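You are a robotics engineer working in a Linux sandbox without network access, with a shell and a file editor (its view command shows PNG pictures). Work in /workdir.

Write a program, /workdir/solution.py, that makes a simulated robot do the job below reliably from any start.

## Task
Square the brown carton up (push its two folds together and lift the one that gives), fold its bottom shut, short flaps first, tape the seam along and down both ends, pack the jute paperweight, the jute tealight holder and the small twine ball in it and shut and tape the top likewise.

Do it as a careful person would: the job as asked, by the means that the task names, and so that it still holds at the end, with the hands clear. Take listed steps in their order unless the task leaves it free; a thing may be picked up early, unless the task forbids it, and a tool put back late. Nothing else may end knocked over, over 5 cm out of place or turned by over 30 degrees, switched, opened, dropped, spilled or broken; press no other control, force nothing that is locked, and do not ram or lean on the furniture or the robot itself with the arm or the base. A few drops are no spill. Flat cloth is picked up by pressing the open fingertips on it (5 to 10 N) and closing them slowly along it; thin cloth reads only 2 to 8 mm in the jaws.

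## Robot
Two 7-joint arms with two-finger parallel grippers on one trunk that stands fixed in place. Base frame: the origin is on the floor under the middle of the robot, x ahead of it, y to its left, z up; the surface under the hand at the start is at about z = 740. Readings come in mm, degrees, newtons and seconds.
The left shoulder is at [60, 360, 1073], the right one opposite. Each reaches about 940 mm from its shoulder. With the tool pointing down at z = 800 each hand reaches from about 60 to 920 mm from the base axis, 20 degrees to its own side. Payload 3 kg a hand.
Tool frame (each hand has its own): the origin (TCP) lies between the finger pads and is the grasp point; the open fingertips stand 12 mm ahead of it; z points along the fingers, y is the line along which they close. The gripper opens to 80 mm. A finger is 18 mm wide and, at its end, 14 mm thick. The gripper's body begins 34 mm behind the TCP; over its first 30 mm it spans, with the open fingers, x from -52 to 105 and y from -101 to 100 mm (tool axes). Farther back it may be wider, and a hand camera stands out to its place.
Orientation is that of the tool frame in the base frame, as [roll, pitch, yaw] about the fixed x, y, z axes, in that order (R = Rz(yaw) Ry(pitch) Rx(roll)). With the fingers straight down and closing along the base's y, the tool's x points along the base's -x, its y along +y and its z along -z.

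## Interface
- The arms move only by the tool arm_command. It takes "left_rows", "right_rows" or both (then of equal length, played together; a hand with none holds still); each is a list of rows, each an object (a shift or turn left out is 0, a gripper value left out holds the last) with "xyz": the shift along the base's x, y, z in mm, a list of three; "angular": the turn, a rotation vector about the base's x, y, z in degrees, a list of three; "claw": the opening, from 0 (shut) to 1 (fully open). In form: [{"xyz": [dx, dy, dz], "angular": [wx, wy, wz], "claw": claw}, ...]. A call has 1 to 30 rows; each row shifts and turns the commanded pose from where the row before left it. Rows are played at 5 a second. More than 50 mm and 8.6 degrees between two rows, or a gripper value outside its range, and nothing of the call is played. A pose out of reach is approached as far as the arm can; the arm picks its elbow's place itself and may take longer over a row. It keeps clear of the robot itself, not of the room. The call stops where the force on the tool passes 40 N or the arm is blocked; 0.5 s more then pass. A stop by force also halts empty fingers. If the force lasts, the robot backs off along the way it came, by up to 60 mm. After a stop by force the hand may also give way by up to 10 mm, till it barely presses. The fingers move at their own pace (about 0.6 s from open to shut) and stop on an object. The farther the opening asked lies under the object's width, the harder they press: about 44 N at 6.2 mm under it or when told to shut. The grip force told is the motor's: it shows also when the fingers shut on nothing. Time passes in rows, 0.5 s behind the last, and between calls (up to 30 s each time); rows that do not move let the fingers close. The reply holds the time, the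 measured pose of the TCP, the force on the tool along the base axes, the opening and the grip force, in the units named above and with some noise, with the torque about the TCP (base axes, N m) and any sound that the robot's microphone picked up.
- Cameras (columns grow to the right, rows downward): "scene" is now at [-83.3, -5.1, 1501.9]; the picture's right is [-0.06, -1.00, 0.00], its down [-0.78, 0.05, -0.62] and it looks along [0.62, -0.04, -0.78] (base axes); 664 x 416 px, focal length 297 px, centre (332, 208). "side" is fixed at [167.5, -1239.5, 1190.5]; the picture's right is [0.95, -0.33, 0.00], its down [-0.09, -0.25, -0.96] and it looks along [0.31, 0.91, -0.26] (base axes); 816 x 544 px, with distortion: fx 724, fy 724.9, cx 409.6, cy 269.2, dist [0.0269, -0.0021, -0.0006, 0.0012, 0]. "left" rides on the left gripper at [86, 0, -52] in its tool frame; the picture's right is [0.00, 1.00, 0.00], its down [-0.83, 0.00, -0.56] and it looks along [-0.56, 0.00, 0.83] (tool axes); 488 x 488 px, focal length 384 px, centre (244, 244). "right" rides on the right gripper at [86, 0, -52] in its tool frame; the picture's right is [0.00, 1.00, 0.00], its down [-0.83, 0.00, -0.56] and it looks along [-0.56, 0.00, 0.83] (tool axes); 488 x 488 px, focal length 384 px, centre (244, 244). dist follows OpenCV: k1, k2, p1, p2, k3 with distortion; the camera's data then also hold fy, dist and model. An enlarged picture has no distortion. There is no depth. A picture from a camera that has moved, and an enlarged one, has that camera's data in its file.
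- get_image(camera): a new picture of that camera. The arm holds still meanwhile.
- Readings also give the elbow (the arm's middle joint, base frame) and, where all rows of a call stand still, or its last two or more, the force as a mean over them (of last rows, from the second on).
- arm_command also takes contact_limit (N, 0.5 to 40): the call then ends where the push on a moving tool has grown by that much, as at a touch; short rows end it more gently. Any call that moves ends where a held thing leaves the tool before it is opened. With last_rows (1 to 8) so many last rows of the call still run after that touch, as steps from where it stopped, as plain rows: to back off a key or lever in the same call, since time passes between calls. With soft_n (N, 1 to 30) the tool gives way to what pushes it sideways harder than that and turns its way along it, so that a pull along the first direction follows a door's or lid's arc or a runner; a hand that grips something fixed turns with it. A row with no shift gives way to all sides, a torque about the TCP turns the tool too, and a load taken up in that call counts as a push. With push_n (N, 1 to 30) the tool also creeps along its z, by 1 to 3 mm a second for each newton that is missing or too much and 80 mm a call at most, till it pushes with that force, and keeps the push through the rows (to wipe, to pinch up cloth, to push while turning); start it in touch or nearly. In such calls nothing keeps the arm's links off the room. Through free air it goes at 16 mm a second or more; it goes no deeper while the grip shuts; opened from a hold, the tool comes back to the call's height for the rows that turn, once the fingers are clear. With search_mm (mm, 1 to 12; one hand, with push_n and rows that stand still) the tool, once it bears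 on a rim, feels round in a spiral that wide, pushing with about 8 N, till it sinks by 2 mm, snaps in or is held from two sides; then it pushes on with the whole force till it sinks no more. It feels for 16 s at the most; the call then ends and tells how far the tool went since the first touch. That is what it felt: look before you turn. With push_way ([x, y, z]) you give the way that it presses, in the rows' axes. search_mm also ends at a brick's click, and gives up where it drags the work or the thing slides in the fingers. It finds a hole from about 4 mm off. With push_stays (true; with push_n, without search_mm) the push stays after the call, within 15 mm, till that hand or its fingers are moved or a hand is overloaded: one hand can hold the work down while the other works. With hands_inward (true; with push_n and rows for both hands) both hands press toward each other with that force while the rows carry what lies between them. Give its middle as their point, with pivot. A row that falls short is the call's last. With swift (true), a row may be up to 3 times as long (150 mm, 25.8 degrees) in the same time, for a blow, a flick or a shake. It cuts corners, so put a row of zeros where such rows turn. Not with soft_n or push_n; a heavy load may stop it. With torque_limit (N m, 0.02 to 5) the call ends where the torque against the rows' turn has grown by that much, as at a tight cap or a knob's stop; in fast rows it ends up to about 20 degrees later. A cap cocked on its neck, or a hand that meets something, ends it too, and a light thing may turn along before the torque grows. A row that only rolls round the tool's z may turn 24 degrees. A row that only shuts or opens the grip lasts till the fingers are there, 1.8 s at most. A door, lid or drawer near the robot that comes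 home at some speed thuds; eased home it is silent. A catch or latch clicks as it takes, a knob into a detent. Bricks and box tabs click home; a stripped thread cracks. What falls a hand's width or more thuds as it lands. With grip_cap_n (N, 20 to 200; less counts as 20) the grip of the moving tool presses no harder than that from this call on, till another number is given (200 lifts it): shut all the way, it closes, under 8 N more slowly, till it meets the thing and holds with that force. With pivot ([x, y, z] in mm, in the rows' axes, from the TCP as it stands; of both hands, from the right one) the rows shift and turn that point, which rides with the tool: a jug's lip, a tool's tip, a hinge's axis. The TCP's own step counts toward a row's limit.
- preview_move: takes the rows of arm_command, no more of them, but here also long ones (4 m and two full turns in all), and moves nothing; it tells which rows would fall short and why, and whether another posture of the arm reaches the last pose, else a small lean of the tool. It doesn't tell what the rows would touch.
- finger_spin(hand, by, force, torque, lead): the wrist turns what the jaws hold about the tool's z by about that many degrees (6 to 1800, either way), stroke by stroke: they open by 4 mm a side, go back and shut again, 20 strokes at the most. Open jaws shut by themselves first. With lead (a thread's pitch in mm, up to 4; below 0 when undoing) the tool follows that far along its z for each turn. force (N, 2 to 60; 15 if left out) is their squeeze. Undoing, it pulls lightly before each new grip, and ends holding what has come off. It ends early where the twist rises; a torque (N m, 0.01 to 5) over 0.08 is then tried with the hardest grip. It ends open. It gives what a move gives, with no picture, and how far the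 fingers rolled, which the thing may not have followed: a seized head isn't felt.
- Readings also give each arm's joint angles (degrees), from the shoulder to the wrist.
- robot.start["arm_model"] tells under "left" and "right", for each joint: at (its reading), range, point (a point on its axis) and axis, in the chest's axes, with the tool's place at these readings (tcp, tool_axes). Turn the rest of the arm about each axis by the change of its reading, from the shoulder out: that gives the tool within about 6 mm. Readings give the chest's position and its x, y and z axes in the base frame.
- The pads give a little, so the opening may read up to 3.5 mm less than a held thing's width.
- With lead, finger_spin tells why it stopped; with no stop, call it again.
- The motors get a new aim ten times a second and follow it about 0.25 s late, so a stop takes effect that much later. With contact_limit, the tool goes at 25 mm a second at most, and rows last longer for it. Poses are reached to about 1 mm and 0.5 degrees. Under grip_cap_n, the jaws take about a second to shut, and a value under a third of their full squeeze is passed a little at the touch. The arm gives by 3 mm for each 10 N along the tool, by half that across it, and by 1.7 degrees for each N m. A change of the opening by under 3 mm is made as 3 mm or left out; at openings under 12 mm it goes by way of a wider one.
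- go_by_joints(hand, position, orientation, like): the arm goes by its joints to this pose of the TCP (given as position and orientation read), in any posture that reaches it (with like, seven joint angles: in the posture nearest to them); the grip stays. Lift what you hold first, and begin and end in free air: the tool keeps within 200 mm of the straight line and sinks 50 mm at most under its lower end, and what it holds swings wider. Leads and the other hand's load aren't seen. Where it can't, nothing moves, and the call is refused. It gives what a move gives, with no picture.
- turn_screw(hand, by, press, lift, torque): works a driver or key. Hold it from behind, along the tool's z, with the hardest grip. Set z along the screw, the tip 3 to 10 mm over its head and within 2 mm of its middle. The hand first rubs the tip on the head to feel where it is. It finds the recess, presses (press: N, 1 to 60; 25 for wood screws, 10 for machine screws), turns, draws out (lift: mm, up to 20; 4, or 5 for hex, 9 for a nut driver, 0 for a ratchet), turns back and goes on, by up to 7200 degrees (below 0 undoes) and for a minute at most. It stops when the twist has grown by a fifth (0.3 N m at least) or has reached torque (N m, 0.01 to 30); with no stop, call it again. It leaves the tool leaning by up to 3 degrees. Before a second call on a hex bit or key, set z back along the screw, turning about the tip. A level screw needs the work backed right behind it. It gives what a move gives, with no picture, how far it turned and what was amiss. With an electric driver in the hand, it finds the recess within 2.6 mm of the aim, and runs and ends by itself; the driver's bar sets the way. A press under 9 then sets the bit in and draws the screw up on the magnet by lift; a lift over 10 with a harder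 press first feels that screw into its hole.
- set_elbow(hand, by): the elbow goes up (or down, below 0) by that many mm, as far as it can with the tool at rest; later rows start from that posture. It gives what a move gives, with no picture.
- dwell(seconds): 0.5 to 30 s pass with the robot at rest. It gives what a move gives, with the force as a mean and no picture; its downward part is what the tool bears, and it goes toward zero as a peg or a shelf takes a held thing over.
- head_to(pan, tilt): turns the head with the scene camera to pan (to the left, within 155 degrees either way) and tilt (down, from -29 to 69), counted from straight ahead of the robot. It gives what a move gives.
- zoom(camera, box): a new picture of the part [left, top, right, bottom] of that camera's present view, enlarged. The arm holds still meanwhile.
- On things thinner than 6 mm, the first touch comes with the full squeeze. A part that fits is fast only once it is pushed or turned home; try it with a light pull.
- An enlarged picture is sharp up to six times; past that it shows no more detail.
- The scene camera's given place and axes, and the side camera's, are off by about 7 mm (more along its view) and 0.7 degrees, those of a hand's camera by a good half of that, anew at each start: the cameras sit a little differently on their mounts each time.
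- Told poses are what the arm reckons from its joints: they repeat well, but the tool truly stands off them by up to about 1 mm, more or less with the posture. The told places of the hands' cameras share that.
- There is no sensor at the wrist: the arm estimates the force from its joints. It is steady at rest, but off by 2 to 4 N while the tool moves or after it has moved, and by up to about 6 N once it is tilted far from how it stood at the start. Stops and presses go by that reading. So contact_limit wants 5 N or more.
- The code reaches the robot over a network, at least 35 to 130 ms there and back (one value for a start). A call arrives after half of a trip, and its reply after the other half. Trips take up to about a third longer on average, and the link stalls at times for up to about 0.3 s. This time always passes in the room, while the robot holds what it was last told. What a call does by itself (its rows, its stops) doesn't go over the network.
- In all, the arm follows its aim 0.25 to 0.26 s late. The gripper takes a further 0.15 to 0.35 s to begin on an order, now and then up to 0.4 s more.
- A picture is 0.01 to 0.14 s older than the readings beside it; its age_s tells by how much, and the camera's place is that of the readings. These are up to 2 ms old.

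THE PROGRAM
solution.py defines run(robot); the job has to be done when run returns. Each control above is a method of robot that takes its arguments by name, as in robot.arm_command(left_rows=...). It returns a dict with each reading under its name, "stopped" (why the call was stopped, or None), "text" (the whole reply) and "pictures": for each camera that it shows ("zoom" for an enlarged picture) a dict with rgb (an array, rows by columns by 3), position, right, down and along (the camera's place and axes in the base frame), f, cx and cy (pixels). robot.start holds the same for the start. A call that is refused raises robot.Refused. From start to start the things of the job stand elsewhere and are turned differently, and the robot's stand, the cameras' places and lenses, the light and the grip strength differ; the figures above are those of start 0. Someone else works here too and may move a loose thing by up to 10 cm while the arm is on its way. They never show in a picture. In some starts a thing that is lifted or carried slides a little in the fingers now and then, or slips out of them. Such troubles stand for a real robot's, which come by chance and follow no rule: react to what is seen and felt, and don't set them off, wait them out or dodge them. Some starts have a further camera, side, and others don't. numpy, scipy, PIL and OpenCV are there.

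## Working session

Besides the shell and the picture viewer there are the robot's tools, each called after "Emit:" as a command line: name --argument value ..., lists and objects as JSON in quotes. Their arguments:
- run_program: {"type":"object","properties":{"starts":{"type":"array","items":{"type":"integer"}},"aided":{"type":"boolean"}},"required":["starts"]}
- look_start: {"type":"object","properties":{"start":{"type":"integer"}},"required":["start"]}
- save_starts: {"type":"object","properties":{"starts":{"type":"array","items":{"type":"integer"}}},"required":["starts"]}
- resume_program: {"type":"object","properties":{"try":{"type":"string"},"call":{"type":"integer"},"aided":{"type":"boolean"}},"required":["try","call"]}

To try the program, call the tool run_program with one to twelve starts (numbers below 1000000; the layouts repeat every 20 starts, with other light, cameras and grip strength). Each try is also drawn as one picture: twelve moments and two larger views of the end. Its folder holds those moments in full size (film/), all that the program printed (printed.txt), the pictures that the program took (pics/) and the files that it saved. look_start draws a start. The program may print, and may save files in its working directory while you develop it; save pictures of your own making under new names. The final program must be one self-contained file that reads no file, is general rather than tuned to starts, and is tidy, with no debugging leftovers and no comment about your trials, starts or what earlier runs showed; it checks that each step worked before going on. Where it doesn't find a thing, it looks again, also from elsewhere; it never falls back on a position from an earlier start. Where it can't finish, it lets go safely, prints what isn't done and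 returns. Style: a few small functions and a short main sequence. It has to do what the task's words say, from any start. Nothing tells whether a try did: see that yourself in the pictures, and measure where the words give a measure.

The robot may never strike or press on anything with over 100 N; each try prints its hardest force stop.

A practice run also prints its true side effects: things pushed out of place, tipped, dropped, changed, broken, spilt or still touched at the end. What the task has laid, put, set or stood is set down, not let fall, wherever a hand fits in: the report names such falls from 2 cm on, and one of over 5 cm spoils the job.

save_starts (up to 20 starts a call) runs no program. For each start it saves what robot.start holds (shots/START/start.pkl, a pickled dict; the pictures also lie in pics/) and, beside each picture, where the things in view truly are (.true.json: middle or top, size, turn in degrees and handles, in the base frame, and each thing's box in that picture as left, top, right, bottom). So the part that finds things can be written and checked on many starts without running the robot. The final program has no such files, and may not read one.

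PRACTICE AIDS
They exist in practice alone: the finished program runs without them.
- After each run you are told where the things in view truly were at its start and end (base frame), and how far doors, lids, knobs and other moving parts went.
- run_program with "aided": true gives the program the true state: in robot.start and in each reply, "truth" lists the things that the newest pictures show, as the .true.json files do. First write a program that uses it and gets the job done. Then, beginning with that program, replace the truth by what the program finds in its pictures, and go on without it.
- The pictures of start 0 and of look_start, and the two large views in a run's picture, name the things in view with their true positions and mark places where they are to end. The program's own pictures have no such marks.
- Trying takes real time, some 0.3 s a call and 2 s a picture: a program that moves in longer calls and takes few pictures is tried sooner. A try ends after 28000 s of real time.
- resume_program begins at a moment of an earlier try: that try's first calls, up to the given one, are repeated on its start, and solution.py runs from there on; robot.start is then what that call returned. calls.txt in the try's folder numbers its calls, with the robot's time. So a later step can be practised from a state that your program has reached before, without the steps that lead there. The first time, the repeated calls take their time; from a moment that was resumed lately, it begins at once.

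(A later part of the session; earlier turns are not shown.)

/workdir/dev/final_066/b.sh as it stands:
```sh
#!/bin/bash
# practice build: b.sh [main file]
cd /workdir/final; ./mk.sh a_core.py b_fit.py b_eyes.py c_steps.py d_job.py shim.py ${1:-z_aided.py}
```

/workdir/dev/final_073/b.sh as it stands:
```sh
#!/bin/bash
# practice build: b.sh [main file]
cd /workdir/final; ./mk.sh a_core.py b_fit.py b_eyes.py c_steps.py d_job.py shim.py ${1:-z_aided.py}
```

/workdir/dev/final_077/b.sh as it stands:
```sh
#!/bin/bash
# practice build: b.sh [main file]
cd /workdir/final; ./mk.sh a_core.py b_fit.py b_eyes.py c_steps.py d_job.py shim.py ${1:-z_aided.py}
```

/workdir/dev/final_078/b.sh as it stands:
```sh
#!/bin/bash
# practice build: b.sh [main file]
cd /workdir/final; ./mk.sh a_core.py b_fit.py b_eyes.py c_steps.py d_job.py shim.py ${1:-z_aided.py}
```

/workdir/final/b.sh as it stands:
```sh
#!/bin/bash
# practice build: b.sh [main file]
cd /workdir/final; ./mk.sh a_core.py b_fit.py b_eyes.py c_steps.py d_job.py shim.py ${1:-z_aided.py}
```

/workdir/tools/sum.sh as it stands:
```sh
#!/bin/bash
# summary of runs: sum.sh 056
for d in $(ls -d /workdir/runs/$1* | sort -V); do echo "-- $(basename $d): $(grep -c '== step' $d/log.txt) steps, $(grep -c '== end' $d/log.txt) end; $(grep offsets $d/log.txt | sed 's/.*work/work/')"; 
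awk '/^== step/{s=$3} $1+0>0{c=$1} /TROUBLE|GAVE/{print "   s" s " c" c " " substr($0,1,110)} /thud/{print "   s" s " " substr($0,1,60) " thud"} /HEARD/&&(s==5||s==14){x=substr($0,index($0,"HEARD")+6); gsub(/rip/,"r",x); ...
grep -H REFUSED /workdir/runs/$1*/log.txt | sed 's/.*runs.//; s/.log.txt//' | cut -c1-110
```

```bash
cd /workdir && tools/sum.sh 082; grep -E "turn_to|folded" runs/082*/log.txt | cut -c1-200
```

```text
-- 082_start65: 2 steps, 1 end; 
   g38.7 <6.6> r <12.7> r r <7.2> rrrrr r <10.6> r SrSr S
    min62
082_start65:100 REFUSED go_by_joints left [ 350.  600. 1080.] (it found no way there; nothing moved)
   fit folded carton 0.69 [ 590. -183.  841.  -89.   50.] err [ 2.1 -2.1 -2.2  0.4 -0.3]
5 turn_to:937 arm L[502 -183 1135] F[0 0 -1] w80.0 | btf=50 Ftf=49 rw=88 pap[608 -88 764] tea[618 -261 767] twi[605 -182 764] C[675 -177 792] y-89 t90
6 turn_to:937 go_ L[349 600 1080] F[1 -1 0] w80.0 | pap[608 -88 764] tea[618 -261 767] twi[605 -182 764] C[675 -177 792] y-89 t90
7 turn_to:937 arm L[351 600 1081] F[0 0 -1] w80.0 | pap[608 -88 764] tea[618 -261 767] twi[605 -182 764] C[675 -177 792] y-89 t90
8 turn_to:939 arm R[727 -431 1081] F[1 1 1] w16.3 | btf=50 Ftf=49 rw=88 pap[608 -88 764] tea[618 -261 767] twi[605 -182 764] C[675 -177 792] y-89 t90
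9 turn_to:940 arm L[449 -155 1059] F[-1 0 -1] w80.0 R[733 -190 1058] F[1 1 1] w16.3 | btf=50 Ftf=49 rw=88 pap[608 -88 764] tea[618 -261 767] twi[605 -182 764] C[675 -177 792] y-89 t90
10 turn_to:941 arm L[468 -155 822] F[0 -1 1] w80.0 R[713 -190 822] F[1 0 1] w79.8 | btf=50 Ftf=49 rw=88 pap[608 -88 764] tea[618 -261 767] twi[605 -182 764] C[675 -177 792] y-89 t90
11 turn_to:942 dwe L[468 -155 822] F[0 -2 1] w80.0 R[713 -190 822] F[1 1 1] w79.8 | btf=50 Ftf=49 rw=88 pap[608 -88 764] tea[618 -261 767] twi[605 -182 764] C[675 -177 792] y-89 t90
12 turn_to:943 arm L[594 -61 822] F[-2 2 0] w80.0 R[638 -258 822] F[2 -1 2] w79.8 | btf=50 Ftf=49 rw=88 pap[699 -147 764] tea[542 -223 767] twi[611 -181 764] C[642 -244 792] y-157 t90
13 turn_to:945 arm L[579 -24 892] F[0 -1 -1] w80.0 R[655 -297 892] F[2 0 2] w79.8 | btf=50 Ftf=49 rw=88 pap[699 -147 764] tea[542 -223 767] twi[611 -181 764] C[642 -244 792] y-157 t90
14 turn_to:946 arm L[579 -23 1080] F[2 -1 -1] w80.0 | btf=50 Ftf=49 rw=88 pap[699 -147 764] tea[542 -223 767] twi[611 -181 764] C[642 -244 792] y-157 t90
15 turn_to:946 go_ L[351 600 1080] F[1 0 1] w80.0 | btf=50 Ftf=49 rw=88 pap[699 -147 764] tea[542 -223 767] twi[611 -181 764] C[642 -244 792] y-157 t90
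16 turn_to:946 arm L[350 600 1079] F[1 0 1] w80.0 | btf=50 Ftf=49 rw=88 pap[699 -147 764] tea[542 -223 767] twi[611 -181 764] C[642 -244 792] y-157 t90
17 turn_to:947 arm R[655 -297 1080] F[2 1 1] w79.8 | btf=50 Ftf=49 rw=88 pap[699 -147 764] tea[542 -223 767] twi[611 -181 764] C[642 -244 792] y-157 t90
18 turn_to:947 go_ R[350 -600 1080] F[2 1 2] w79.8 | pap[699 -147 764] tea[542 -223 767] twi[611 -181 764] C[642 -244 792] y-157 t90
19 turn_to:947 arm R[351 -600 1080] F[1 0 2] w79.8 | pap[699 -147 764] tea[542 -223 767] twi[611 -181 764] C[642 -244 792] y-157 t90
   fit folded carton 0.68 [ 605. -166.  843. -157.   51.] err [-0.9 -0.6 -0.5  0.5  0.9]
   fit folded carton 0.64 [ 606. -164.  843. -156.   85.] err [-0.1  0.2 -0.1 -0.  14.8]
90 turn_to:937 arm L[530 -167 1115] F[-1 1 0] w80.0 | rw=88 pap[700 -146 764] tea[543 -222 767] twi[612 -180 764] C[644 -243 792] y-156 t90
91 turn_to:937 go_ L[350 600 1079] F[2 -1 0] w80.0 | pap[700 -146 764] tea[543 -222 767] twi[612 -180 764] C[644 -243 792] y-156 t90
92 turn_to:937 arm L[351 601 1081] F[1 0 -2] w80.0 | pap[700 -146 764] tea[543 -222 767] twi[612 -180 764] C[644 -243 792] y-156 t90
93 turn_to:939 arm R[430 -385 1080] F[1 0 2] w43.9 | rw=88 pap[700 -146 764] tea[543 -222 767] twi[612 -180 764] C[644 -243 792] y-156 t90
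94 turn_to:940 arm L[577 -23 1059] F[1 0 -3] w80.0 R[654 -298 1058] F[2 2 0] w43.9 | rw=88 pap[700 -146 764] tea[543 -222 767] twi[612 -180 764] C[644 -243 792] y-156 t90
95 turn_to:941 arm L[584 -42 823] F[0 0 0] w80.0 R[646 -280 822] F[1 1 1] w80.0 | rw=88 pap[700 -146 764] tea[543 -222 767] twi[612 -180 764] C[644 -243 792] y-156 t90
96 turn_to:942 dwe L[584 -42 823] F[0 0 0] w80.0 R[646 -280 822] F[1 1 1] w80.0 | rw=88 pap[700 -146 764] tea[543 -222 767] twi[612 -180 764] C[644 -243 792] y-156 t90
97 turn_to:943 arm L[483 -134 821] F[-2 0 0] w80.0 R[682 -173 822] F[4 0 1] w80.0 | rw=88 pap[605 -71 764] tea[609 -246 767] twi[599 -165 764] C[669 -162 792] y-90 t90
98 turn_to:945 arm L[441 -134 891] F[0 -1 -1] w80.0 R[723 -174 892] F[1 0 0] w80.0 | rw=88 pap[605 -71 764] tea[609 -246 767] twi[599 -165 764] C[669 -161 792] y-90 t90
99 turn_to:946 arm L[441 -134 1079] F[-1 0 -2] w80.0 | rw=88 pap[605 -71 764] tea[609 -246 767] twi[599 -165 764] C[669 -161 792] y-90 t90
101 turn_to:946 arm L[450 233 1078] F[0 0 -1] w80.0 | rw=88 pap[605 -71 764] tea[609 -246 767] twi[599 -165 764] C[669 -161 792] y-90 t90
102 turn_to:946 go_ L[350 601 1079] F[1 -2 -2] w80.0 | rw=88 pap[605 -71 764] tea[609 -246 767] twi[599 -165 764] C[669 -161 792] y-90 t90
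103 turn_to:946 arm L[350 600 1081] F[1 -1 -2] w80.0 | rw=88 pap[605 -71 764] tea[609 -246 767] twi[599 -165 764] C[669 -161 792] y-90 t90
104 turn_to:947 arm R[723 -174 1080] F[2 1 0] w80.0 | rw=88 pap[605 -71 764] tea[609 -246 767] twi[599 -165 764] C[669 -161 792] y-90 t90
105 turn_to:947 go_ R[350 -600 1080] F[1 1 2] w80.0 | pap[605 -71 764] tea[609 -246 767] twi[599 -165 764] C[669 -161 792] y-90 t90
106 turn_to:947 arm R[350 -600 1080] F[1 1 2] w80.0 | pap[605 -71 764] tea[609 -246 767] twi[599 -165 764] C[669 -161 792] y-90 t90
   fit folded carton 0.69 [ 584. -164.  843.  -90.   78.] err [ 1.6 -0.2 -1.  -0.3 -7.2]
```

```bash
cd /workdir && final/b.sh
```

```text
(no output)
```

Emit:
run_program --starts '[80,81,82,83,84,85,88,89,90,91,94,95]' --aided true

```text
start 80: the program ran to its end; ended at 1073 s after 561 calls; force stops 0; side effects: none; picture: runs/083_start80/film.png
truly, at the start (base frame, mm): jute paperweight middle [496.0, 182.0, 765.0], turned 20.0 degrees; brown carton inside top [503.0, -156.0, 828.0], turned -83.0 degrees; jute tealight holder middle [530.0, 88.0, 769.0], turned 20.0 degrees; small twine ball middle [462.0, 276.0, 770.0], turned 20.0 degrees; brown carton back wall middle [568.0, -319.0, 752.0], turned to 178.0 degrees (shut 90.0, open 0.0); brown carton right wall middle [572.0, -354.0, 745.0], turned to 2.0 degrees (shut 90.0, open 0.0); brown carton back top flap middle [661.0, -308.0, 752.0], turned to 0.0 degrees (shut 90.0, open 0.0); project board middle [496.0, 182.0, 744.0], turned 20.0 degrees; brown carton back bottom flap middle [474.0, -330.0, 752.0], turned to 0.0 degrees (shut 90.0, open 0.0); brown carton right top flap middle [661.0, -343.0, 745.0], turned to -0.0 degrees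 (shut 90.0, open 0.0); brown carton right bottom flap middle [482.0, -365.0, 745.0], turned to -0.0 degrees (shut 90.0, open 0.0); carton leaflet middle [802.0, -151.0, 873.0], turned -77.0 degrees; brown carton front top flap middle [640.0, -139.0, 742.0], turned to 0.0 degrees (shut 90.0, open 0.0); brown carton left wall middle [543.0, -116.0, 749.0], turned to 2.0 degrees (shut 90.0, open 0.0); brown carton front bottom flap middle [454.0, -162.0, 742.0], turned to 0.0 degrees (shut 90.0, open 0.0); red tape gun middle [483.0, -567.0, 769.0], turned 0.0 degrees
truly, at the end (base frame, mm): brown carton middle [472.0, -188.0, 792.0], turned -91.0 degrees; jute paperweight middle [409.0, -94.0, 764.0], turned 0.0 degrees; brown carton inside top [385.0, -187.0, 748.0], turned -91.0 degrees; jute tealight holder middle [410.0, -258.0, 767.0], turned 47.0 degrees; small twine ball middle [405.0, -177.0, 764.0], turned 42.0 degrees; red tape gun middle [484.0, -567.0, 769.0], turned 0.0 degrees; brown carton right wall middle [383.0, -309.0, 792.0], turned to 89.6 degrees (shut 90.0, open 0.0); brown carton right top flap middle [384.0, -266.0, 839.0], turned to 90.0 degrees (shut 90.0, open 0.0); brown carton right bottom flap middle [384.0, -266.0, 745.0], turned to 89.7 degrees (shut 90.0, open 0.0); brown carton front top flap middle [428.0, -187.0, 843.0], turned to 90.2 degrees (shut 90.0, open 0.0); brown carton back top flap middle [341.0, -187.0, 843.0], turned to 90.3 degrees (shut 90.0, open 0.0); lining kit tray middle [610.0, 708.0, 758.0], turned -90.0 degrees
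truly, parts that move: brown carton back wall turns from 90 (shut) to 0 (open) degrees: 178 at the start, 49.1 to 178 on the way, 90.4 at the end; brown carton right wall turns from 90 (shut) to 0 (open) degrees: 2 at the start, 2 to 130.9 on the way, 89.6 at the end; brown carton back top flap turns from 90 (shut) to 0 (open) degrees: 0 at the start, -2.3 to 90.3 on the way, 90.3 at the end; brown carton back bottom flap turns from 90 (shut) to 0 (open) degrees: 0 at the start, -0.2 to 90.3 on the way, 90 at the end; brown carton right top flap turns from 90 (shut) to 0 (open) degrees: -0 at the start, -2 to 123.4 on the way, 90 at the end; brown carton right bottom flap turns from 90 (shut) to 0 (open) degrees: -0 at the start, -0.1 to 127.1 on the way, 89.7 at the end; brown carton front top flap turns from 90 (shut) to 0 (open) degrees: 0 at the start, 0 to 90.3 on the way, 90.2 at the end; brown carton left wall turns from 90 (shut) to 0 (open) degrees: 2 at the start, 2 to 130.9 on the way, 89.6 at the end

start 81: the program ran to its end; ended at 1010 s after 541 calls; force stops 0; side effects: none; picture: runs/083_start81/film.png
truly, at the start (base frame, mm): jute paperweight middle [431.0, 269.0, 765.0], turned -32.0 degrees; brown carton inside top [375.0, -90.0, 828.0], turned -90.0 degrees; jute tealight holder middle [378.0, 184.0, 769.0], turned -32.0 degrees; small twine ball middle [483.0, 354.0, 770.0], turned -32.0 degrees; project board middle [431.0, 269.0, 744.0], turned -32.0 degrees; carton leaflet middle [715.0, -145.0, 873.0], turned -90.0 degrees; brown carton front top flap middle [514.0, -90.0, 742.0], turned to 0.0 degrees (shut 90.0, open 0.0); brown carton left top flap middle [510.0, -55.0, 749.0], turned to 0.0 degrees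 (shut 90.0, open 0.0); brown carton back top flap middle [514.0, -260.0, 752.0], turned to 0.0 degrees (shut 90.0, open 0.0); brown carton left wall middle [420.0, -55.0, 749.0], turned to 2.0 degrees (shut 90.0, open 0.0); brown carton back wall middle [420.0, -260.0, 752.0], turned to 178.0 degrees (shut 90.0, open 0.0); brown carton left bottom flap middle [330.0, -55.0, 749.0], turned to 0.0 degrees (shut 90.0, open 0.0); brown carton front bottom flap middle [326.0, -90.0, 742.0], turned to 0.0 degrees (shut 90.0, open 0.0); brown carton back bottom flap middle [326.0, -260.0, 752.0], turned to 0.0 degrees (shut 90.0, open 0.0)
truly, at the end (base frame, mm): brown carton middle [474.0, -187.0, 792.0], turned -89.0 degrees; jute paperweight middle [409.0, -96.0, 764.0], turned 2.0 degrees; brown carton inside top [387.0, -188.0, 748.0], turned -89.0 degrees; jute tealight holder middle [416.0, -260.0, 767.0], turned -10.0 degrees; small twine ball middle [407.0, -180.0, 764.0], turned -16.0 degrees; red tape gun middle [449.0, -479.0, 769.0], turned 1.0 degrees; brown carton right top flap middle [388.0, -269.0, 839.0], turned to 90.0 degrees (shut 90.0, open 0.0); brown carton right wall middle [389.0, -312.0, 792.0], turned to 88.8 degrees (shut 90.0, open 0.0); brown carton back top flap middle [344.0, -193.0, 843.0], turned to 90.3 degrees (shut 90.0, open 0.0); brown carton front top flap middle [431.0, -188.0, 843.0], turned to 90.2 degrees (shut 90.0, open 0.0); brown carton back wall middle [301.0, -193.0, 792.0], turned to 91.2 degrees (shut 90.0, open 0.0); brown carton back bottom flap middle [344.0, -193.0, 742.0], turned to 90.0 degrees (shut 90.0, open 0.0); brown carton left top flap middle [387.0, -112.0, 839.0], turned to 90.0 degrees (shut 90.0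, open 0.0); brown carton front bottom flap middle [431.0, -188.0, 742.0], turned to 90.0 degrees (shut 90.0, open 0.0); lining kit tray middle [560.0, 758.0, 758.0], turned -90.0 degrees
truly, parts that move: brown carton front top flap turns from 90 (shut) to 0 (open) degrees: 0 at the start, -0.1 to 90.3 on the way, 90.2 at the end; brown carton left top flap turns from 90 (shut) to 0 (open) degrees: 0 at the start, -1 to 123.8 on the way, 90 at the end; brown carton back top flap turns from 90 (shut) to 0 (open) degrees: 0 at the start, -3.2 to 90.3 on the way, 90.3 at the end; brown carton left wall turns from 90 (shut) to 0 (open) degrees: 2 at the start, 2 to 130 on the way, 88.8 at the end; brown carton back wall turns from 90 (shut) to 0 (open) degrees: 178 at the start, 50 to 178 on the way, 91.2 at the end; brown carton left bottom flap turns from 90 (shut) to 0 (open) degrees: 0 at the start, -3.6 to 121.5 on the way, 89.7 at the end; brown carton front bottom flap turns from 90 (shut) to 0 (open) degrees: 0 at the start, -1.6 to 90.3 on the way, 90 at the end; brown carton back bottom flap turns from 90 (shut) to 0 (open) degrees: 0 at the start, -0.2 to 90.3 on the way, 90 at the end

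start 82: the program ran to its end; ended at 1148 s after 614 calls; force stops 0; side effects: none; picture: runs/083_start82/film.png
truly, at the start (base frame, mm): brown carton middle [409.0, -45.0, 742.0], turned -104.0 degrees; jute paperweight middle [471.0, 290.0, 765.0], turned -45.0 degrees; brown carton inside top [366.0, -34.0, 828.0], turned -104.0 degrees; jute tealight holder middle [401.0, 219.0, 769.0], turned -45.0 degrees; small twine ball middle [542.0, 361.0, 770.0], turned -45.0 degrees; carton leaflet middle [683.0, -95.0, 873.0], turned -89.0 degrees; brown carton left top flap middle [505.0, -33.0, 749.0], turned to 0.0 degrees (shut 90.0, open 0.0); brown carton front top flap middle [500.0, -68.0, 742.0], turned to 0.0 degrees (shut 90.0, open 0.0); project board middle [471.0, 290.0, 744.0], turned -45.0 degrees; brown carton back top flap middle [459.0, -232.0, 752.0], turned to 0.0 degrees (shut 90.0, open 0.0); brown carton left wall middle [418.0, -11.0, 749.0], turned to 2.0 degrees (shut 90.0, open 0.0); brown carton back wall middle [368.0, -210.0, 752.0], turned to 178.0 degrees (shut 90.0, open 0.0); brown carton left bottom flap middle [331.0, 11.0, 749.0], turned to 0.0 degrees (shut 90.0, open 0.0); brown carton front bottom flap middle [318.0, -22.0, 742.0], turned to 0.0 degrees (shut 90.0, open 0.0); red tape gun middle [478.0, -407.0, 769.0], turned -7.0 degrees; brown carton back bottom flap middle [277.0, -187.0, 752.0], turned to 0.0 degrees (shut 90.0, open 0.0)
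truly, at the end (base frame, mm): brown carton middle [470.0, -176.0, 792.0], turned -89.0 degrees; jute paperweight middle [407.0, -86.0, 764.0], turned 3.0 degrees; brown carton inside top [383.0, -177.0, 748.0], turned -89.0 degrees; jute tealight holder middle [408.0, -251.0, 767.0], turned -22.0 degrees; small twine ball middle [404.0, -172.0, 764.0], turned -35.0 degrees; brown carton right top flap middle [383.0, -258.0, 839.0], turned to 90.0 degrees (shut 90.0, open 0.0); brown carton right wall middle [385.0, -302.0, 792.0], turned to 88.2 degrees (shut 90.0, open 0.0); red tape gun middle [479.0, -406.0, 769.0], turned -7.0 degrees; brown carton front top flap middle [427.0, -177.0, 843.0], turned to 90.2 degrees (shut 90.0, open 0.0); brown carton back top flap middle [339.0, -183.0, 843.0], turned to 90.3 degrees (shut 90.0, open 0.0); brown carton back wall middle [296.0, -184.0, 792.0], turned to 91.8 degrees (shut 90.0, open 0.0); brown carton left top flap middle [383.0, -101.0, 839.0], turned to 90.0 degrees (shut 90.0, open 0.0); brown carton front bottom flap middle [427.0, -177.0, 742.0], turned to 90.0 degrees (shut 90.0, open 0.0); brown carton back bottom flap middle [339.0, -183.0, 742.0], turned to 90.0 degrees (shut 90.0, open 0.0); brown carton left bottom flap middle [383.0, -101.0, 745.0], turned to 89.7 degrees (shut 90.0, open 0.0); brown carton left wall middle [381.0, -58.0, 792.0], turned to 88.2 degrees (shut 90.0, open 0.0)
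truly, parts that move: brown carton left top flap turns from 90 (shut) to 0 (open) degrees: 0 at the start, -1.3 to 125.4 on the way, 90 at the end; brown carton front top flap turns from 90 (shut) to 0 (open) degrees: 0 at the start, -0.2 to 90.3 on the way, 90.2 at the end; brown carton back top flap turns from 90 (shut) to 0 (open) degrees: 0 at the start, -1.5 to 90.3 on the way, 90.3 at the end; brown carton left wall turns from 90 (shut) to 0 (open) degrees: 2 at the start, 2 to 128.9 on the way, 88.2 at the end; brown carton back wall turns from 90 (shut) to 0 (open) degrees: 178 at the start, 51.1 to 178 on the way, 91.8 at the end; brown carton left bottom flap turns from 90 (shut) to 0 (open) degrees: 0 at the start, -3.6 to 125.3 on the way, 89.7 at the end; brown carton front bottom flap turns from 90 (shut) to 0 (open) degrees: 0 at the start, -3.6 to 90.3 on the way, 90 at the end; brown carton back bottom flap turns from 90 (shut) to 0 (open) degrees: 0 at the start, -0.2 to 90.3 on the way, 90 at the end
Trouble: the hand met something beside the jute tealight holder.
Trouble: the right hand fell short.

start 83: the program ran to its end; ended at 1101 s after 564 calls; force stops 0; side effects: none; picture: runs/083_start83/film.png
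truly, at the start (base frame, mm): jute paperweight middle [505.0, 95.0, 765.0], turned -153.0 degrees; brown carton inside top [425.0, -240.0, 828.0], turned -90.0 degrees; jute tealight holder middle [459.0, 184.0, 769.0], turned -153.0 degrees; small twine ball middle [551.0, 6.0, 770.0], turned -153.0 degrees; project board middle [505.0, 95.0, 744.0], turned -153.0 degrees; brown carton back wall middle [470.0, -410.0, 752.0], turned to 178.0 degrees (shut 90.0, open 0.0); brown carton back bottom flap middle [376.0, -410.0, 752.0], turned to 0.0 degrees (shut 90.0, open 0.0); brown carton back top flap middle [564.0, -410.0, 752.0], turned to 0.0 degrees (shut 90.0, open 0.0); brown carton right wall middle [470.0, -445.0, 745.0], turned to 2.0 degrees (shut 90.0, open 0.0); brown carton left wall middle [470.0, -205.0, 749.0], turned to 2.0 degrees (shut 90.0, open 0.0); brown carton right bottom flap middle [380.0, -445.0, 745.0], turned to -0.0 degrees (shut 90.0, open 0.0); brown carton right top flap middle [560.0, -445.0, 745.0], turned to -0.0 degrees (shut 90.0, open 0.0); brown carton front bottom flap middle [376.0, -240.0, 742.0], turned to 0.0 degrees (shut 90.0, open 0.0); brown carton front top flap middle [564.0, -240.0, 742.0], turned to 0.0 degrees (shut 90.0, open 0.0); brown carton left bottom flap middle [380.0, -205.0, 749.0], turned to 0.0 degrees (shut 90.0, open 0.0); brown carton left top flap middle [560.0, -205.0, 749.0], turned to 0.0 degrees (shut 90.0, open 0.0)
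truly, at the end (base frame, mm): brown carton middle [474.0, -184.0, 792.0], turned -90.0 degrees; jute paperweight middle [409.0, -95.0, 764.0], turned -179.0 degrees; brown carton inside top [387.0, -185.0, 748.0], turned -90.0 degrees; jute tealight holder middle [411.0, -261.0, 767.0], turned -119.0 degrees; small twine ball middle [407.0, -179.0, 764.0], turned -115.0 degrees; red tape gun middle [501.0, -630.0, 769.0], turned 0.0 degrees; brown carton right wall middle [388.0, -309.0, 792.0], turned to 88.2 degrees (shut 90.0, open 0.0); brown carton right top flap middle [387.0, -266.0, 839.0], turned to 90.0 degrees (shut 90.0, open 0.0); lining kit tray middle [610.0, 608.0, 758.0], turned -90.0 degrees
truly, parts that move: brown carton back wall turns from 90 (shut) to 0 (open) degrees: 178 at the start, 49.6 to 178 on the way, 91.8 at the end; brown carton back bottom flap turns from 90 (shut) to 0 (open) degrees: 0 at the start, -0.2 to 90.3 on the way, 90 at the end; brown carton back top flap turns from 90 (shut) to 0 (open) degrees: 0 at the start, -1.5 to 90.3 on the way, 90.3 at the end; brown carton right wall turns from 90 (shut) to 0 (open) degrees: 2 at the start, 2 to 130.4 on the way, 88.2 at the end; brown carton left wall turns from 90 (shut) to 0 (open) degrees: 2 at the start, 2 to 130.4 on the way, 88.2 at the end; brown carton right bottom flap turns from 90 (shut) to 0 (open) degrees: -0 at the start, -0 to 127.6 on the way, 89.7 at the end; brown carton right top flap turns from 90 (shut) to 0 (open) degrees: -0 at the start, -2.3 to 124.7 on the way, 90 at the end; brown carton front bottom flap turns from 90 (shut) to 0 (open) degrees: 0 at the start, -1.5 to 90.3 on the way, 90 at the end
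Trouble: the small twine ball was missed.

start 84: the program ran to its end; ended at 1058 s after 562 calls; force stops 0; side effects: none; picture: runs/083_start84/film.png
truly, at the start (base frame, mm): brown carton middle [570.0, -190.0, 742.0], turned -90.0 degrees; jute paperweight middle [720.0, 152.0, 765.0], turned 34.0 degrees; brown carton inside top [525.0, -190.0, 828.0], turned -90.0 degrees; jute tealight holder middle [776.0, 69.0, 769.0], turned 34.0 degrees; small twine ball middle [664.0, 235.0, 770.0], turned 34.0 degrees; brown carton front bottom flap middle [476.0, -190.0, 742.0], turned to 0.0 degrees (shut 90.0, open 0.0); brown carton left bottom flap middle [480.0, -155.0, 749.0], turned to 0.0 degrees (shut 90.0, open 0.0); brown carton left wall middle [570.0, -155.0, 749.0], turned to 2.0 degrees (shut 90.0, open 0.0); brown carton back bottom flap middle [476.0, -360.0, 752.0], turned to 0.0 degrees (shut 90.0, open 0.0); brown carton back wall middle [570.0, -360.0, 752.0], turned to 178.0 degrees (shut 90.0, open 0.0); brown carton right bottom flap middle [480.0, -395.0, 745.0], turned to -0.0 degrees (shut 90.0, open 0.0); brown carton right wall middle [570.0, -395.0, 745.0], turned to 2.0 degrees (shut 90.0, open 0.0); brown carton left top flap middle [660.0, -155.0, 749.0], turned to 0.0 degrees (shut 90.0, open 0.0); brown carton front top flap middle [664.0, -190.0, 742.0], turned to 0.0 degrees (shut 90.0, open 0.0); brown carton back top flap middle [664.0, -360.0, 752.0], turned to 0.0 degrees (shut 90.0, open 0.0); project board middle [720.0, 152.0, 744.0], turned 34.0 degrees
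truly, at the end (base frame, mm): brown carton middle [545.0, -221.0, 792.0], turned -89.0 degrees; jute paperweight middle [481.0, -130.0, 764.0], turned 2.0 degrees; brown carton inside top [458.0, -222.0, 748.0], turned -89.0 degrees; jute tealight holder middle [482.0, -294.0, 767.0], turned 53.0 degrees; small twine ball middle [477.0, -215.0, 764.0], turned 53.0 degrees; red tape gun middle [601.0, -580.0, 769.0], turned 0.0 degrees; brown carton right wall middle [459.0, -346.0, 792.0], turned to 88.3 degrees (shut 90.0, open 0.0); brown carton right top flap middle [458.0, -303.0, 839.0], turned to 90.0 degrees (shut 90.0, open 0.0); brown carton front top flap middle [502.0, -221.0, 843.0], turned to 90.2 degrees (shut 90.0, open 0.0); brown carton right bottom flap middle [458.0, -303.0, 745.0], turned to 89.7 degrees (shut 90.0, open 0.0); brown carton back top flap middle [415.0, -227.0, 843.0], turned to 90.3 degrees (shut 90.0, open 0.0)
truly, parts that move: brown carton front bottom flap turns from 90 (shut) to 0 (open) degrees: 0 at the start, 0 to 90.3 on the way, 90 at the end; brown carton left bottom flap turns from 90 (shut) to 0 (open) degrees: 0 at the start, -3.8 to 125.1 on the way, 89.7 at the end; brown carton left wall turns from 90 (shut) to 0 (open) degrees: 2 at the start, 2 to 130.7 on the way, 88.3 at the end; brown carton back bottom flap turns from 90 (shut) to 0 (open) degrees: 0 at the start, -1.4 to 90.3 on the way, 90 at the end; brown carton back wall turns from 90 (shut) to 0 (open) degrees: 178 at the start, 49.3 to 178 on the way, 91.7 at the end; brown carton right bottom flap turns from 90 (shut) to 0 (open) degrees: -0 at the start, -0.1 to 122.7 on the way, 89.7 at the end; brown carton right wall turns from 90 (shut) to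 0 (open) degrees: 2 at the start, 2 to 130.7 on the way, 88.3 at the end; brown carton left top flap turns from 90 (shut) to 0 (open) degrees: 0 at the start, -1.1 to 121.7 on the way, 90 at the end

start 85: the program ran to its end; ended at 1218 s after 618 calls; force stops 1, the hardest at 40 N; side effects: none; picture: runs/083_start85/film.png
truly, at the start (base frame, mm): jute paperweight middle [703.0, 113.0, 765.0], turned -158.0 degrees; brown carton inside top [592.0, -210.0, 828.0], turned -89.0 degrees; jute tealight holder middle [666.0, 206.0, 769.0], turned -158.0 degrees; small twine ball middle [741.0, 21.0, 770.0], turned -158.0 degrees; brown carton back bottom flap middle [546.0, -381.0, 752.0], turned to 0.0 degrees (shut 90.0, open 0.0); brown carton back wall middle [639.0, -379.0, 752.0], turned to 178.0 degrees (shut 90.0, open 0.0); brown carton right bottom flap middle [550.0, -416.0, 745.0], turned to -0.0 degrees (shut 90.0, open 0.0); brown carton right wall middle [640.0, -415.0, 745.0], turned to 2.0 degrees (shut 90.0, open 0.0); brown carton back top flap middle [733.0, -378.0, 752.0], turned to 0.0 degrees (shut 90.0, open 0.0); brown carton right top flap middle [730.0, -413.0, 745.0], turned to -0.0 degrees (shut 90.0, open 0.0); project board middle [703.0, 113.0, 744.0], turned -158.0 degrees; brown carton front bottom flap middle [543.0, -211.0, 742.0], turned to 0.0 degrees (shut 90.0, open 0.0); brown carton left bottom flap middle [546.0, -176.0, 749.0], turned to 0.0 degrees (shut 90.0, open 0.0); brown carton left wall middle [636.0, -174.0, 749.0], turned to 2.0 degrees (shut 90.0, open 0.0); brown carton front top flap middle [730.0, -208.0, 742.0], turned to 0.0 degrees (shut 90.0, open 0.0); brown carton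 left top flap middle [726.0, -173.0, 749.0], turned to 0.0 degrees (shut 90.0, open 0.0)
truly, at the end (base frame, mm): brown carton middle [669.0, -160.0, 792.0], turned -90.0 degrees; jute paperweight middle [606.0, -69.0, 764.0], turned -179.0 degrees; brown carton inside top [583.0, -160.0, 748.0], turned -90.0 degrees; jute tealight holder middle [608.0, -236.0, 767.0], turned -137.0 degrees; small twine ball middle [601.0, -154.0, 764.0], turned -136.0 degrees; red tape gun middle [763.0, -625.0, 769.0], turned -1.0 degrees; brown carton right wall middle [582.0, -284.0, 792.0], turned to 88.3 degrees (shut 90.0, open 0.0); brown carton right top flap middle [581.0, -241.0, 839.0], turned to 90.0 degrees (shut 90.0, open 0.0)
truly, parts that move: brown carton back bottom flap turns from 90 (shut) to 0 (open) degrees: 0 at the start, -1.6 to 90.3 on the way, 90 at the end; brown carton back wall turns from 90 (shut) to 0 (open) degrees: 178 at the start, 54.5 to 178 on the way, 91.7 at the end; brown carton right bottom flap turns from 90 (shut) to 0 (open) degrees: -0 at the start, -0.2 to 120.2 on the way, 89.7 at the end; brown carton right wall turns from 90 (shut) to 0 (open) degrees: 2 at the start, 2 to 125.5 on the way, 88.3 at the end; brown carton back top flap turns from 90 (shut) to 0 (open) degrees: 0 at the start, -5 to 90.3 on the way, 90.3 at the end; brown carton right top flap turns from 90 (shut) to 0 (open) degrees: -0 at the start, -2 to 123.7 on the way, 90 at the end; brown carton front bottom flap turns from 90 (shut) to 0 (open) degrees: 0 at the start, 0 to 90.3 on the way, 90 at the end; brown carton left bottom flap turns from 90 (shut) to 0 (open) degrees: 0 at the start, -3.7 to 122.9 on the way, 89.7 at the end

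start 88: the program ran to its end; ended at 1211 s after 620 calls; force stops 0; side effects: none; picture: runs/083_start88/film.png
truly, at the start (base frame, mm): brown carton middle [660.0, -217.0, 742.0], turned -61.0 degrees; jute paperweight middle [751.0, 112.0, 765.0], turned 35.0 degrees; brown carton inside top [621.0, -238.0, 828.0], turned -61.0 degrees; jute tealight holder middle [809.0, 31.0, 769.0], turned 35.0 degrees; small twine ball middle [693.0, 194.0, 770.0], turned 35.0 degrees; brown carton left bottom flap middle [564.0, -229.0, 749.0], turned to 0.0 degrees (shut 90.0, open 0.0); brown carton front bottom flap middle [578.0, -262.0, 742.0], turned to 0.0 degrees (shut 90.0, open 0.0); project board middle [751.0, 112.0, 744.0], turned 35.0 degrees; brown carton left wall middle [643.0, -186.0, 749.0], turned to 2.0 degrees (shut 90.0, open 0.0); brown carton back bottom flap middle [660.0, -411.0, 752.0], turned to 0.0 degrees (shut 90.0, open 0.0); brown carton right bottom flap middle [680.0, -440.0, 745.0], turned to -0.0 degrees (shut 90.0, open 0.0); brown carton back wall middle [742.0, -366.0, 752.0], turned to 178.0 degrees (shut 90.0, open 0.0); brown carton left top flap middle [722.0, -143.0, 749.0], turned to 0.0 degrees (shut 90.0, open 0.0); brown carton front top flap middle [743.0, -171.0, 742.0], turned to 0.0 degrees (shut 90.0, open 0.0); brown carton right wall middle [759.0, -397.0, 745.0], turned to 2.0 degrees (shut 90.0, open 0.0); brown carton back top flap middle [824.0, -320.0, 752.0], turned to 0.0 degrees (shut 90.0, open 0.0)
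truly, at the end (base frame, mm): brown carton middle [673.0, -140.0, 792.0], turned -90.0 degrees; jute paperweight middle [609.0, -52.0, 764.0], turned 0.0 degrees; brown carton inside top [587.0, -140.0, 748.0], turned -90.0 degrees; jute tealight holder middle [599.0, -218.0, 767.0], turned 52.0 degrees; small twine ball middle [605.0, -134.0, 764.0], turned 55.0 degrees; red tape gun middle [722.0, -592.0, 769.0], turned 19.0 degrees; brown carton right wall middle [586.0, -264.0, 792.0], turned to 88.3 degrees (shut 90.0, open 0.0); brown carton right top flap middle [585.0, -221.0, 839.0], turned to 90.0 degrees (shut 90.0, open 0.0)
truly, parts that move: brown carton left bottom flap turns from 90 (shut) to 0 (open) degrees: 0 at the start, -4.4 to 122 on the way, 89.7 at the end; brown carton front bottom flap turns from 90 (shut) to 0 (open) degrees: 0 at the start, 0 to 90.3 on the way, 90 at the end; brown carton left wall turns from 90 (shut) to 0 (open) degrees: 2 at the start, 2 to 132.1 on the way, 88.3 at the end; brown carton back bottom flap turns from 90 (shut) to 0 (open) degrees: 0 at the start, -1.5 to 90.3 on the way, 90 at the end; brown carton right bottom flap turns from 90 (shut) to 0 (open) degrees: -0 at the start, -0.4 to 124.5 on the way, 89.7 at the end; brown carton back wall turns from 90 (shut) to 0 (open) degrees: 178 at the start, 47.9 to 178 on the way, 91.7 at the end; brown carton left top flap turns from 90 (shut) to 0 (open) degrees: 0 at the start, -1.3 to 122.5 on the way, 90 at the end; brown carton front top flap turns from 90 (shut) to 0 (open) degrees: 0 at the start, -0.4 to 90.3 on the way, 90.2 at the end

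start 89: the program ran to its end; ended at 1130 s after 589 calls; force stops 0; side effects: none; picture: runs/083_start89/film.png
truly, at the start (base frame, mm): jute paperweight middle [628.0, 199.0, 765.0], turned -84.0 degrees; brown carton inside top [505.0, -188.0, 828.0], turned -72.0 degrees; jute tealight holder middle [528.0, 188.0, 769.0], turned -84.0 degrees; small twine ball middle [727.0, 210.0, 770.0], turned -84.0 degrees; project board middle [628.0, 199.0, 744.0], turned -84.0 degrees; brown carton back wall middle [600.0, -335.0, 752.0], turned to 178.0 degrees (shut 90.0, open 0.0); brown carton left wall middle [536.0, -140.0, 749.0], turned to 2.0 degrees (shut 90.0, open 0.0); brown carton front top flap middle [636.0, -144.0, 742.0], turned to 0.0 degrees (shut 90.0, open 0.0); brown carton back top flap middle [689.0, -306.0, 752.0], turned to 0.0 degrees (shut 90.0, open 0.0); brown carton left top flap middle [621.0, -112.0, 749.0], turned to 0.0 degrees (shut 90.0, open 0.0); brown carton front bottom flap middle [458.0, -203.0, 742.0], turned to 0.0 degrees (shut 90.0, open 0.0); brown carton back bottom flap middle [511.0, -364.0, 752.0], turned to 0.0 degrees (shut 90.0, open 0.0); brown carton right wall middle [611.0, -369.0, 745.0], turned to 2.0 degrees (shut 90.0, open 0.0); brown carton left bottom flap middle [450.0, -169.0, 749.0], turned to 0.0 degrees (shut 90.0, open 0.0); brown carton right bottom flap middle [525.0, -397.0, 745.0], turned to -0.0 degrees (shut 90.0, open 0.0); carton leaflet middle [882.0, -144.0, 873.0], turned -88.0 degrees
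truly, at the end (base frame, mm): brown carton middle [591.0, -220.0, 792.0], turned -90.0 degrees; jute paperweight middle [525.0, -129.0, 764.0], turned 2.0 degrees; brown carton inside top [505.0, -220.0, 748.0], turned -90.0 degrees; jute tealight holder middle [530.0, -294.0, 767.0], turned -67.0 degrees; small twine ball middle [524.0, -215.0, 764.0], turned 114.0 degrees; red tape gun middle [633.0, -512.0, 769.0], turned 6.0 degrees; brown carton right top flap middle [504.0, -301.0, 839.0], turned to 90.0 degrees (shut 90.0, open 0.0); brown carton right wall middle [505.0, -345.0, 792.0], turned to 88.2 degrees (shut 90.0, open 0.0); brown carton front top flap middle [548.0, -220.0, 843.0], turned to 90.1 degrees (shut 90.0, open 0.0); brown carton back top flap middle [461.0, -225.0, 843.0], turned to 90.3 degrees (shut 90.0, open 0.0); brown carton right bottom flap middle [504.0, -301.0, 745.0], turned to 89.7 degrees (shut 90.0, open 0.0); brown carton back wall middle [418.0, -226.0, 792.0], turned to 91.8 degrees (shut 90.0, open 0.0); brown carton front bottom flap middle [548.0, -220.0, 742.0], turned to 90.0 degrees (shut 90.0, open 0.0); brown carton left top flap middle [505.0, -144.0, 839.0], turned to 90.0 degrees (shut 90.0, open 0.0); brown carton back bottom flap middle [461.0, -225.0, 742.0], turned to 90.0 degrees (shut 90.0, open 0.0)
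truly, parts that move: brown carton back wall turns from 90 (shut) to 0 (open) degrees: 178 at the start, 49.7 to 178 on the way, 91.8 at the end; brown carton left wall turns from 90 (shut) to 0 (open) degrees: 2 at the start, 2 to 130.3 on the way, 88.2 at the end; brown carton front top flap turns from 90 (shut) to 0 (open) degrees: 0 at the start, 0 to 90.2 on the way, 90.1 at the end; brown carton back top flap turns from 90 (shut) to 0 (open) degrees: 0 at the start, -2.9 to 90.3 on the way, 90.3 at the end; brown carton left top flap turns from 90 (shut) to 0 (open) degrees: 0 at the start, -1.3 to 121.5 on the way, 90 at the end; brown carton front bottom flap turns from 90 (shut) to 0 (open) degrees: 0 at the start, 0 to 90.3 on the way, 90 at the end; brown carton back bottom flap turns from 90 (shut) to 0 (open) degrees: 0 at the start, -1.1 to 90.3 on the way, 90 at the end; brown carton right wall turns from 90 (shut) to 0 (open) degrees: 2 at the start, 2 to 130.3 on the way, 88.2 at the end
Trouble: the arm was stopped (stopped in row 16 (left hand): the held thing left the tool; the commanded pose is now the measured one).

start 90: the program ran to its end; ended at 1242 s after 641 calls; force stops 1, the hardest at 40 N; side effects: none; picture: runs/083_start90/film.png
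truly, at the start (base frame, mm): brown carton middle [678.0, -224.0, 742.0], turned -71.0 degrees; jute paperweight middle [644.0, 161.0, 765.0], turned -171.0 degrees; brown carton inside top [636.0, -238.0, 828.0], turned -71.0 degrees; jute tealight holder middle [628.0, 260.0, 769.0], turned -171.0 degrees; small twine ball middle [660.0, 63.0, 770.0], turned -171.0 degrees; brown carton left bottom flap middle [582.0, -219.0, 749.0], turned to 0.0 degrees (shut 90.0, open 0.0); brown carton front bottom flap middle [589.0, -254.0, 742.0], turned to 0.0 degrees (shut 90.0, open 0.0); project board middle [644.0, 161.0, 744.0], turned -171.0 degrees; brown carton back bottom flap middle [643.0, -415.0, 752.0], turned to 0.0 degrees (shut 90.0, open 0.0); brown carton left wall middle [667.0, -191.0, 749.0], turned to 2.0 degrees (shut 90.0, open 0.0); brown carton right bottom flap middle [658.0, -447.0, 745.0], turned to -0.0 degrees (shut 90.0, open 0.0); brown carton back wall middle [732.0, -385.0, 752.0], turned to 178.0 degrees (shut 90.0, open 0.0); brown carton left top flap middle [752.0, -162.0, 749.0], turned to 0.0 degrees (shut 90.0, open 0.0); brown carton front top flap middle [767.0, -194.0, 742.0], turned to 0.0 degrees (shut 90.0, open 0.0)
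truly, at the end (base frame, mm): brown carton middle [630.0, -148.0, 792.0], turned -90.0 degrees; jute paperweight middle [565.0, -57.0, 764.0], turned -179.0 degrees; brown carton inside top [543.0, -148.0, 748.0], turned -90.0 degrees; jute tealight holder middle [567.0, -225.0, 767.0], turned -152.0 degrees; small twine ball middle [561.0, -143.0, 764.0], turned -151.0 degrees; red tape gun middle [704.0, -569.0, 769.0], turned -11.0 degrees; brown carton right top flap middle [541.0, -229.0, 839.0], turned to 90.0 degrees (shut 90.0, open 0.0)
truly, parts that move: brown carton left bottom flap turns from 90 (shut) to 0 (open) degrees: 0 at the start, -3.9 to 123.7 on the way, 89.7 at the end; brown carton front bottom flap turns from 90 (shut) to 0 (open) degrees: 0 at the start, 0 to 90.3 on the way, 90 at the end; brown carton back bottom flap turns from 90 (shut) to 0 (open) degrees: 0 at the start, -1.4 to 90.2 on the way, 90 at the end; brown carton left wall turns from 90 (shut) to 0 (open) degrees: 2 at the start, 2 to 131.3 on the way, 88.2 at the end; brown carton right bottom flap turns from 90 (shut) to 0 (open) degrees: -0 at the start, -0.1 to 125.3 on the way, 89.7 at the end; brown carton back wall turns from 90 (shut) to 0 (open) degrees: 178 at the start, 48.7 to 178 on the way, 91.8 at the end; brown carton left top flap turns from 90 (shut) to 0 (open) degrees: 0 at the start, -1.3 to 124.3 on the way, 90 at the end; brown carton front top flap turns from 90 (shut) to 0 (open) degrees: 0 at the start, -0.5 to 90.2 on the way, 90.1 at the end

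start 91: the program ran to its end; ended at 1050 s after 539 calls; force stops 1, the hardest at 40 N; side effects: none; picture: runs/083_start91/film.png
truly, at the start (base frame, mm): brown carton middle [467.0, -126.0, 742.0], turned -107.0 degrees; jute paperweight middle [470.0, 232.0, 765.0], turned -141.0 degrees; brown carton inside top [424.0, -113.0, 828.0], turned -107.0 degrees; jute tealight holder middle [408.0, 310.0, 769.0], turned -141.0 degrees; small twine ball middle [533.0, 154.0, 770.0], turned -141.0 degrees; project board middle [470.0, 232.0, 744.0], turned -141.0 degrees; brown carton back top flap middle [505.0, -317.0, 752.0], turned to 0.0 degrees (shut 90.0, open 0.0); brown carton front top flap middle [556.0, -155.0, 742.0], turned to 0.0 degrees (shut 90.0, open 0.0); brown carton back wall middle [415.0, -288.0, 752.0], turned to 178.0 degrees (shut 90.0, open 0.0); brown carton left top flap middle [563.0, -120.0, 749.0], turned to 0.0 degrees (shut 90.0, open 0.0); carton leaflet middle [787.0, -114.0, 873.0], turned -100.0 degrees; red tape gun middle [497.0, -492.0, 769.0], turned -23.0 degrees; brown carton left wall middle [477.0, -93.0, 749.0], turned to 2.0 degrees (shut 90.0, open 0.0); brown carton back bottom flap middle [326.0, -260.0, 752.0], turned to 0.0 degrees (shut 90.0, open 0.0); brown carton right bottom flap middle [319.0, -295.0, 745.0], turned to -0.0 degrees (shut 90.0, open 0.0); brown carton front bottom flap middle [377.0, -98.0, 742.0], turned to 0.0 degrees (shut 90.0, open 0.0)
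truly, at the end (base frame, mm): brown carton middle [476.0, -190.0, 792.0], turned -90.0 degrees; jute paperweight middle [411.0, -97.0, 764.0], turned -180.0 degrees; brown carton inside top [389.0, -189.0, 748.0], turned -90.0 degrees; jute tealight holder middle [413.0, -261.0, 767.0], turned -122.0 degrees; small twine ball middle [410.0, -180.0, 764.0], turned -124.0 degrees; red tape gun middle [498.0, -493.0, 769.0], turned -23.0 degrees; brown carton right top flap middle [388.0, -269.0, 839.0], turned to 90.0 degrees (shut 90.0, open 0.0); brown carton right wall middle [388.0, -312.0, 792.0], turned to 89.5 degrees (shut 90.0, open 0.0); brown carton front top flap middle [433.0, -189.0, 843.0], turned to 90.2 degrees (shut 90.0, open 0.0); brown carton back top flap middle [345.0, -190.0, 843.0], turned to 90.3 degrees (shut 90.0, open 0.0); brown carton right bottom flap middle [388.0, -269.0, 745.0], turned to 89.7 degrees (shut 90.0, open 0.0); brown carton back wall middle [302.0, -190.0, 792.0], turned to 90.5 degrees (shut 90.0, open 0.0); brown carton front bottom flap middle [433.0, -189.0, 742.0], turned to 90.0 degrees (shut 90.0, open 0.0); brown carton left top flap middle [389.0, -111.0, 839.0], turned to 90.0 degrees (shut 90.0, open 0.0); brown carton back bottom flap middle [345.0, -190.0, 742.0], turned to 90.0 degrees (shut 90.0, open 0.0)
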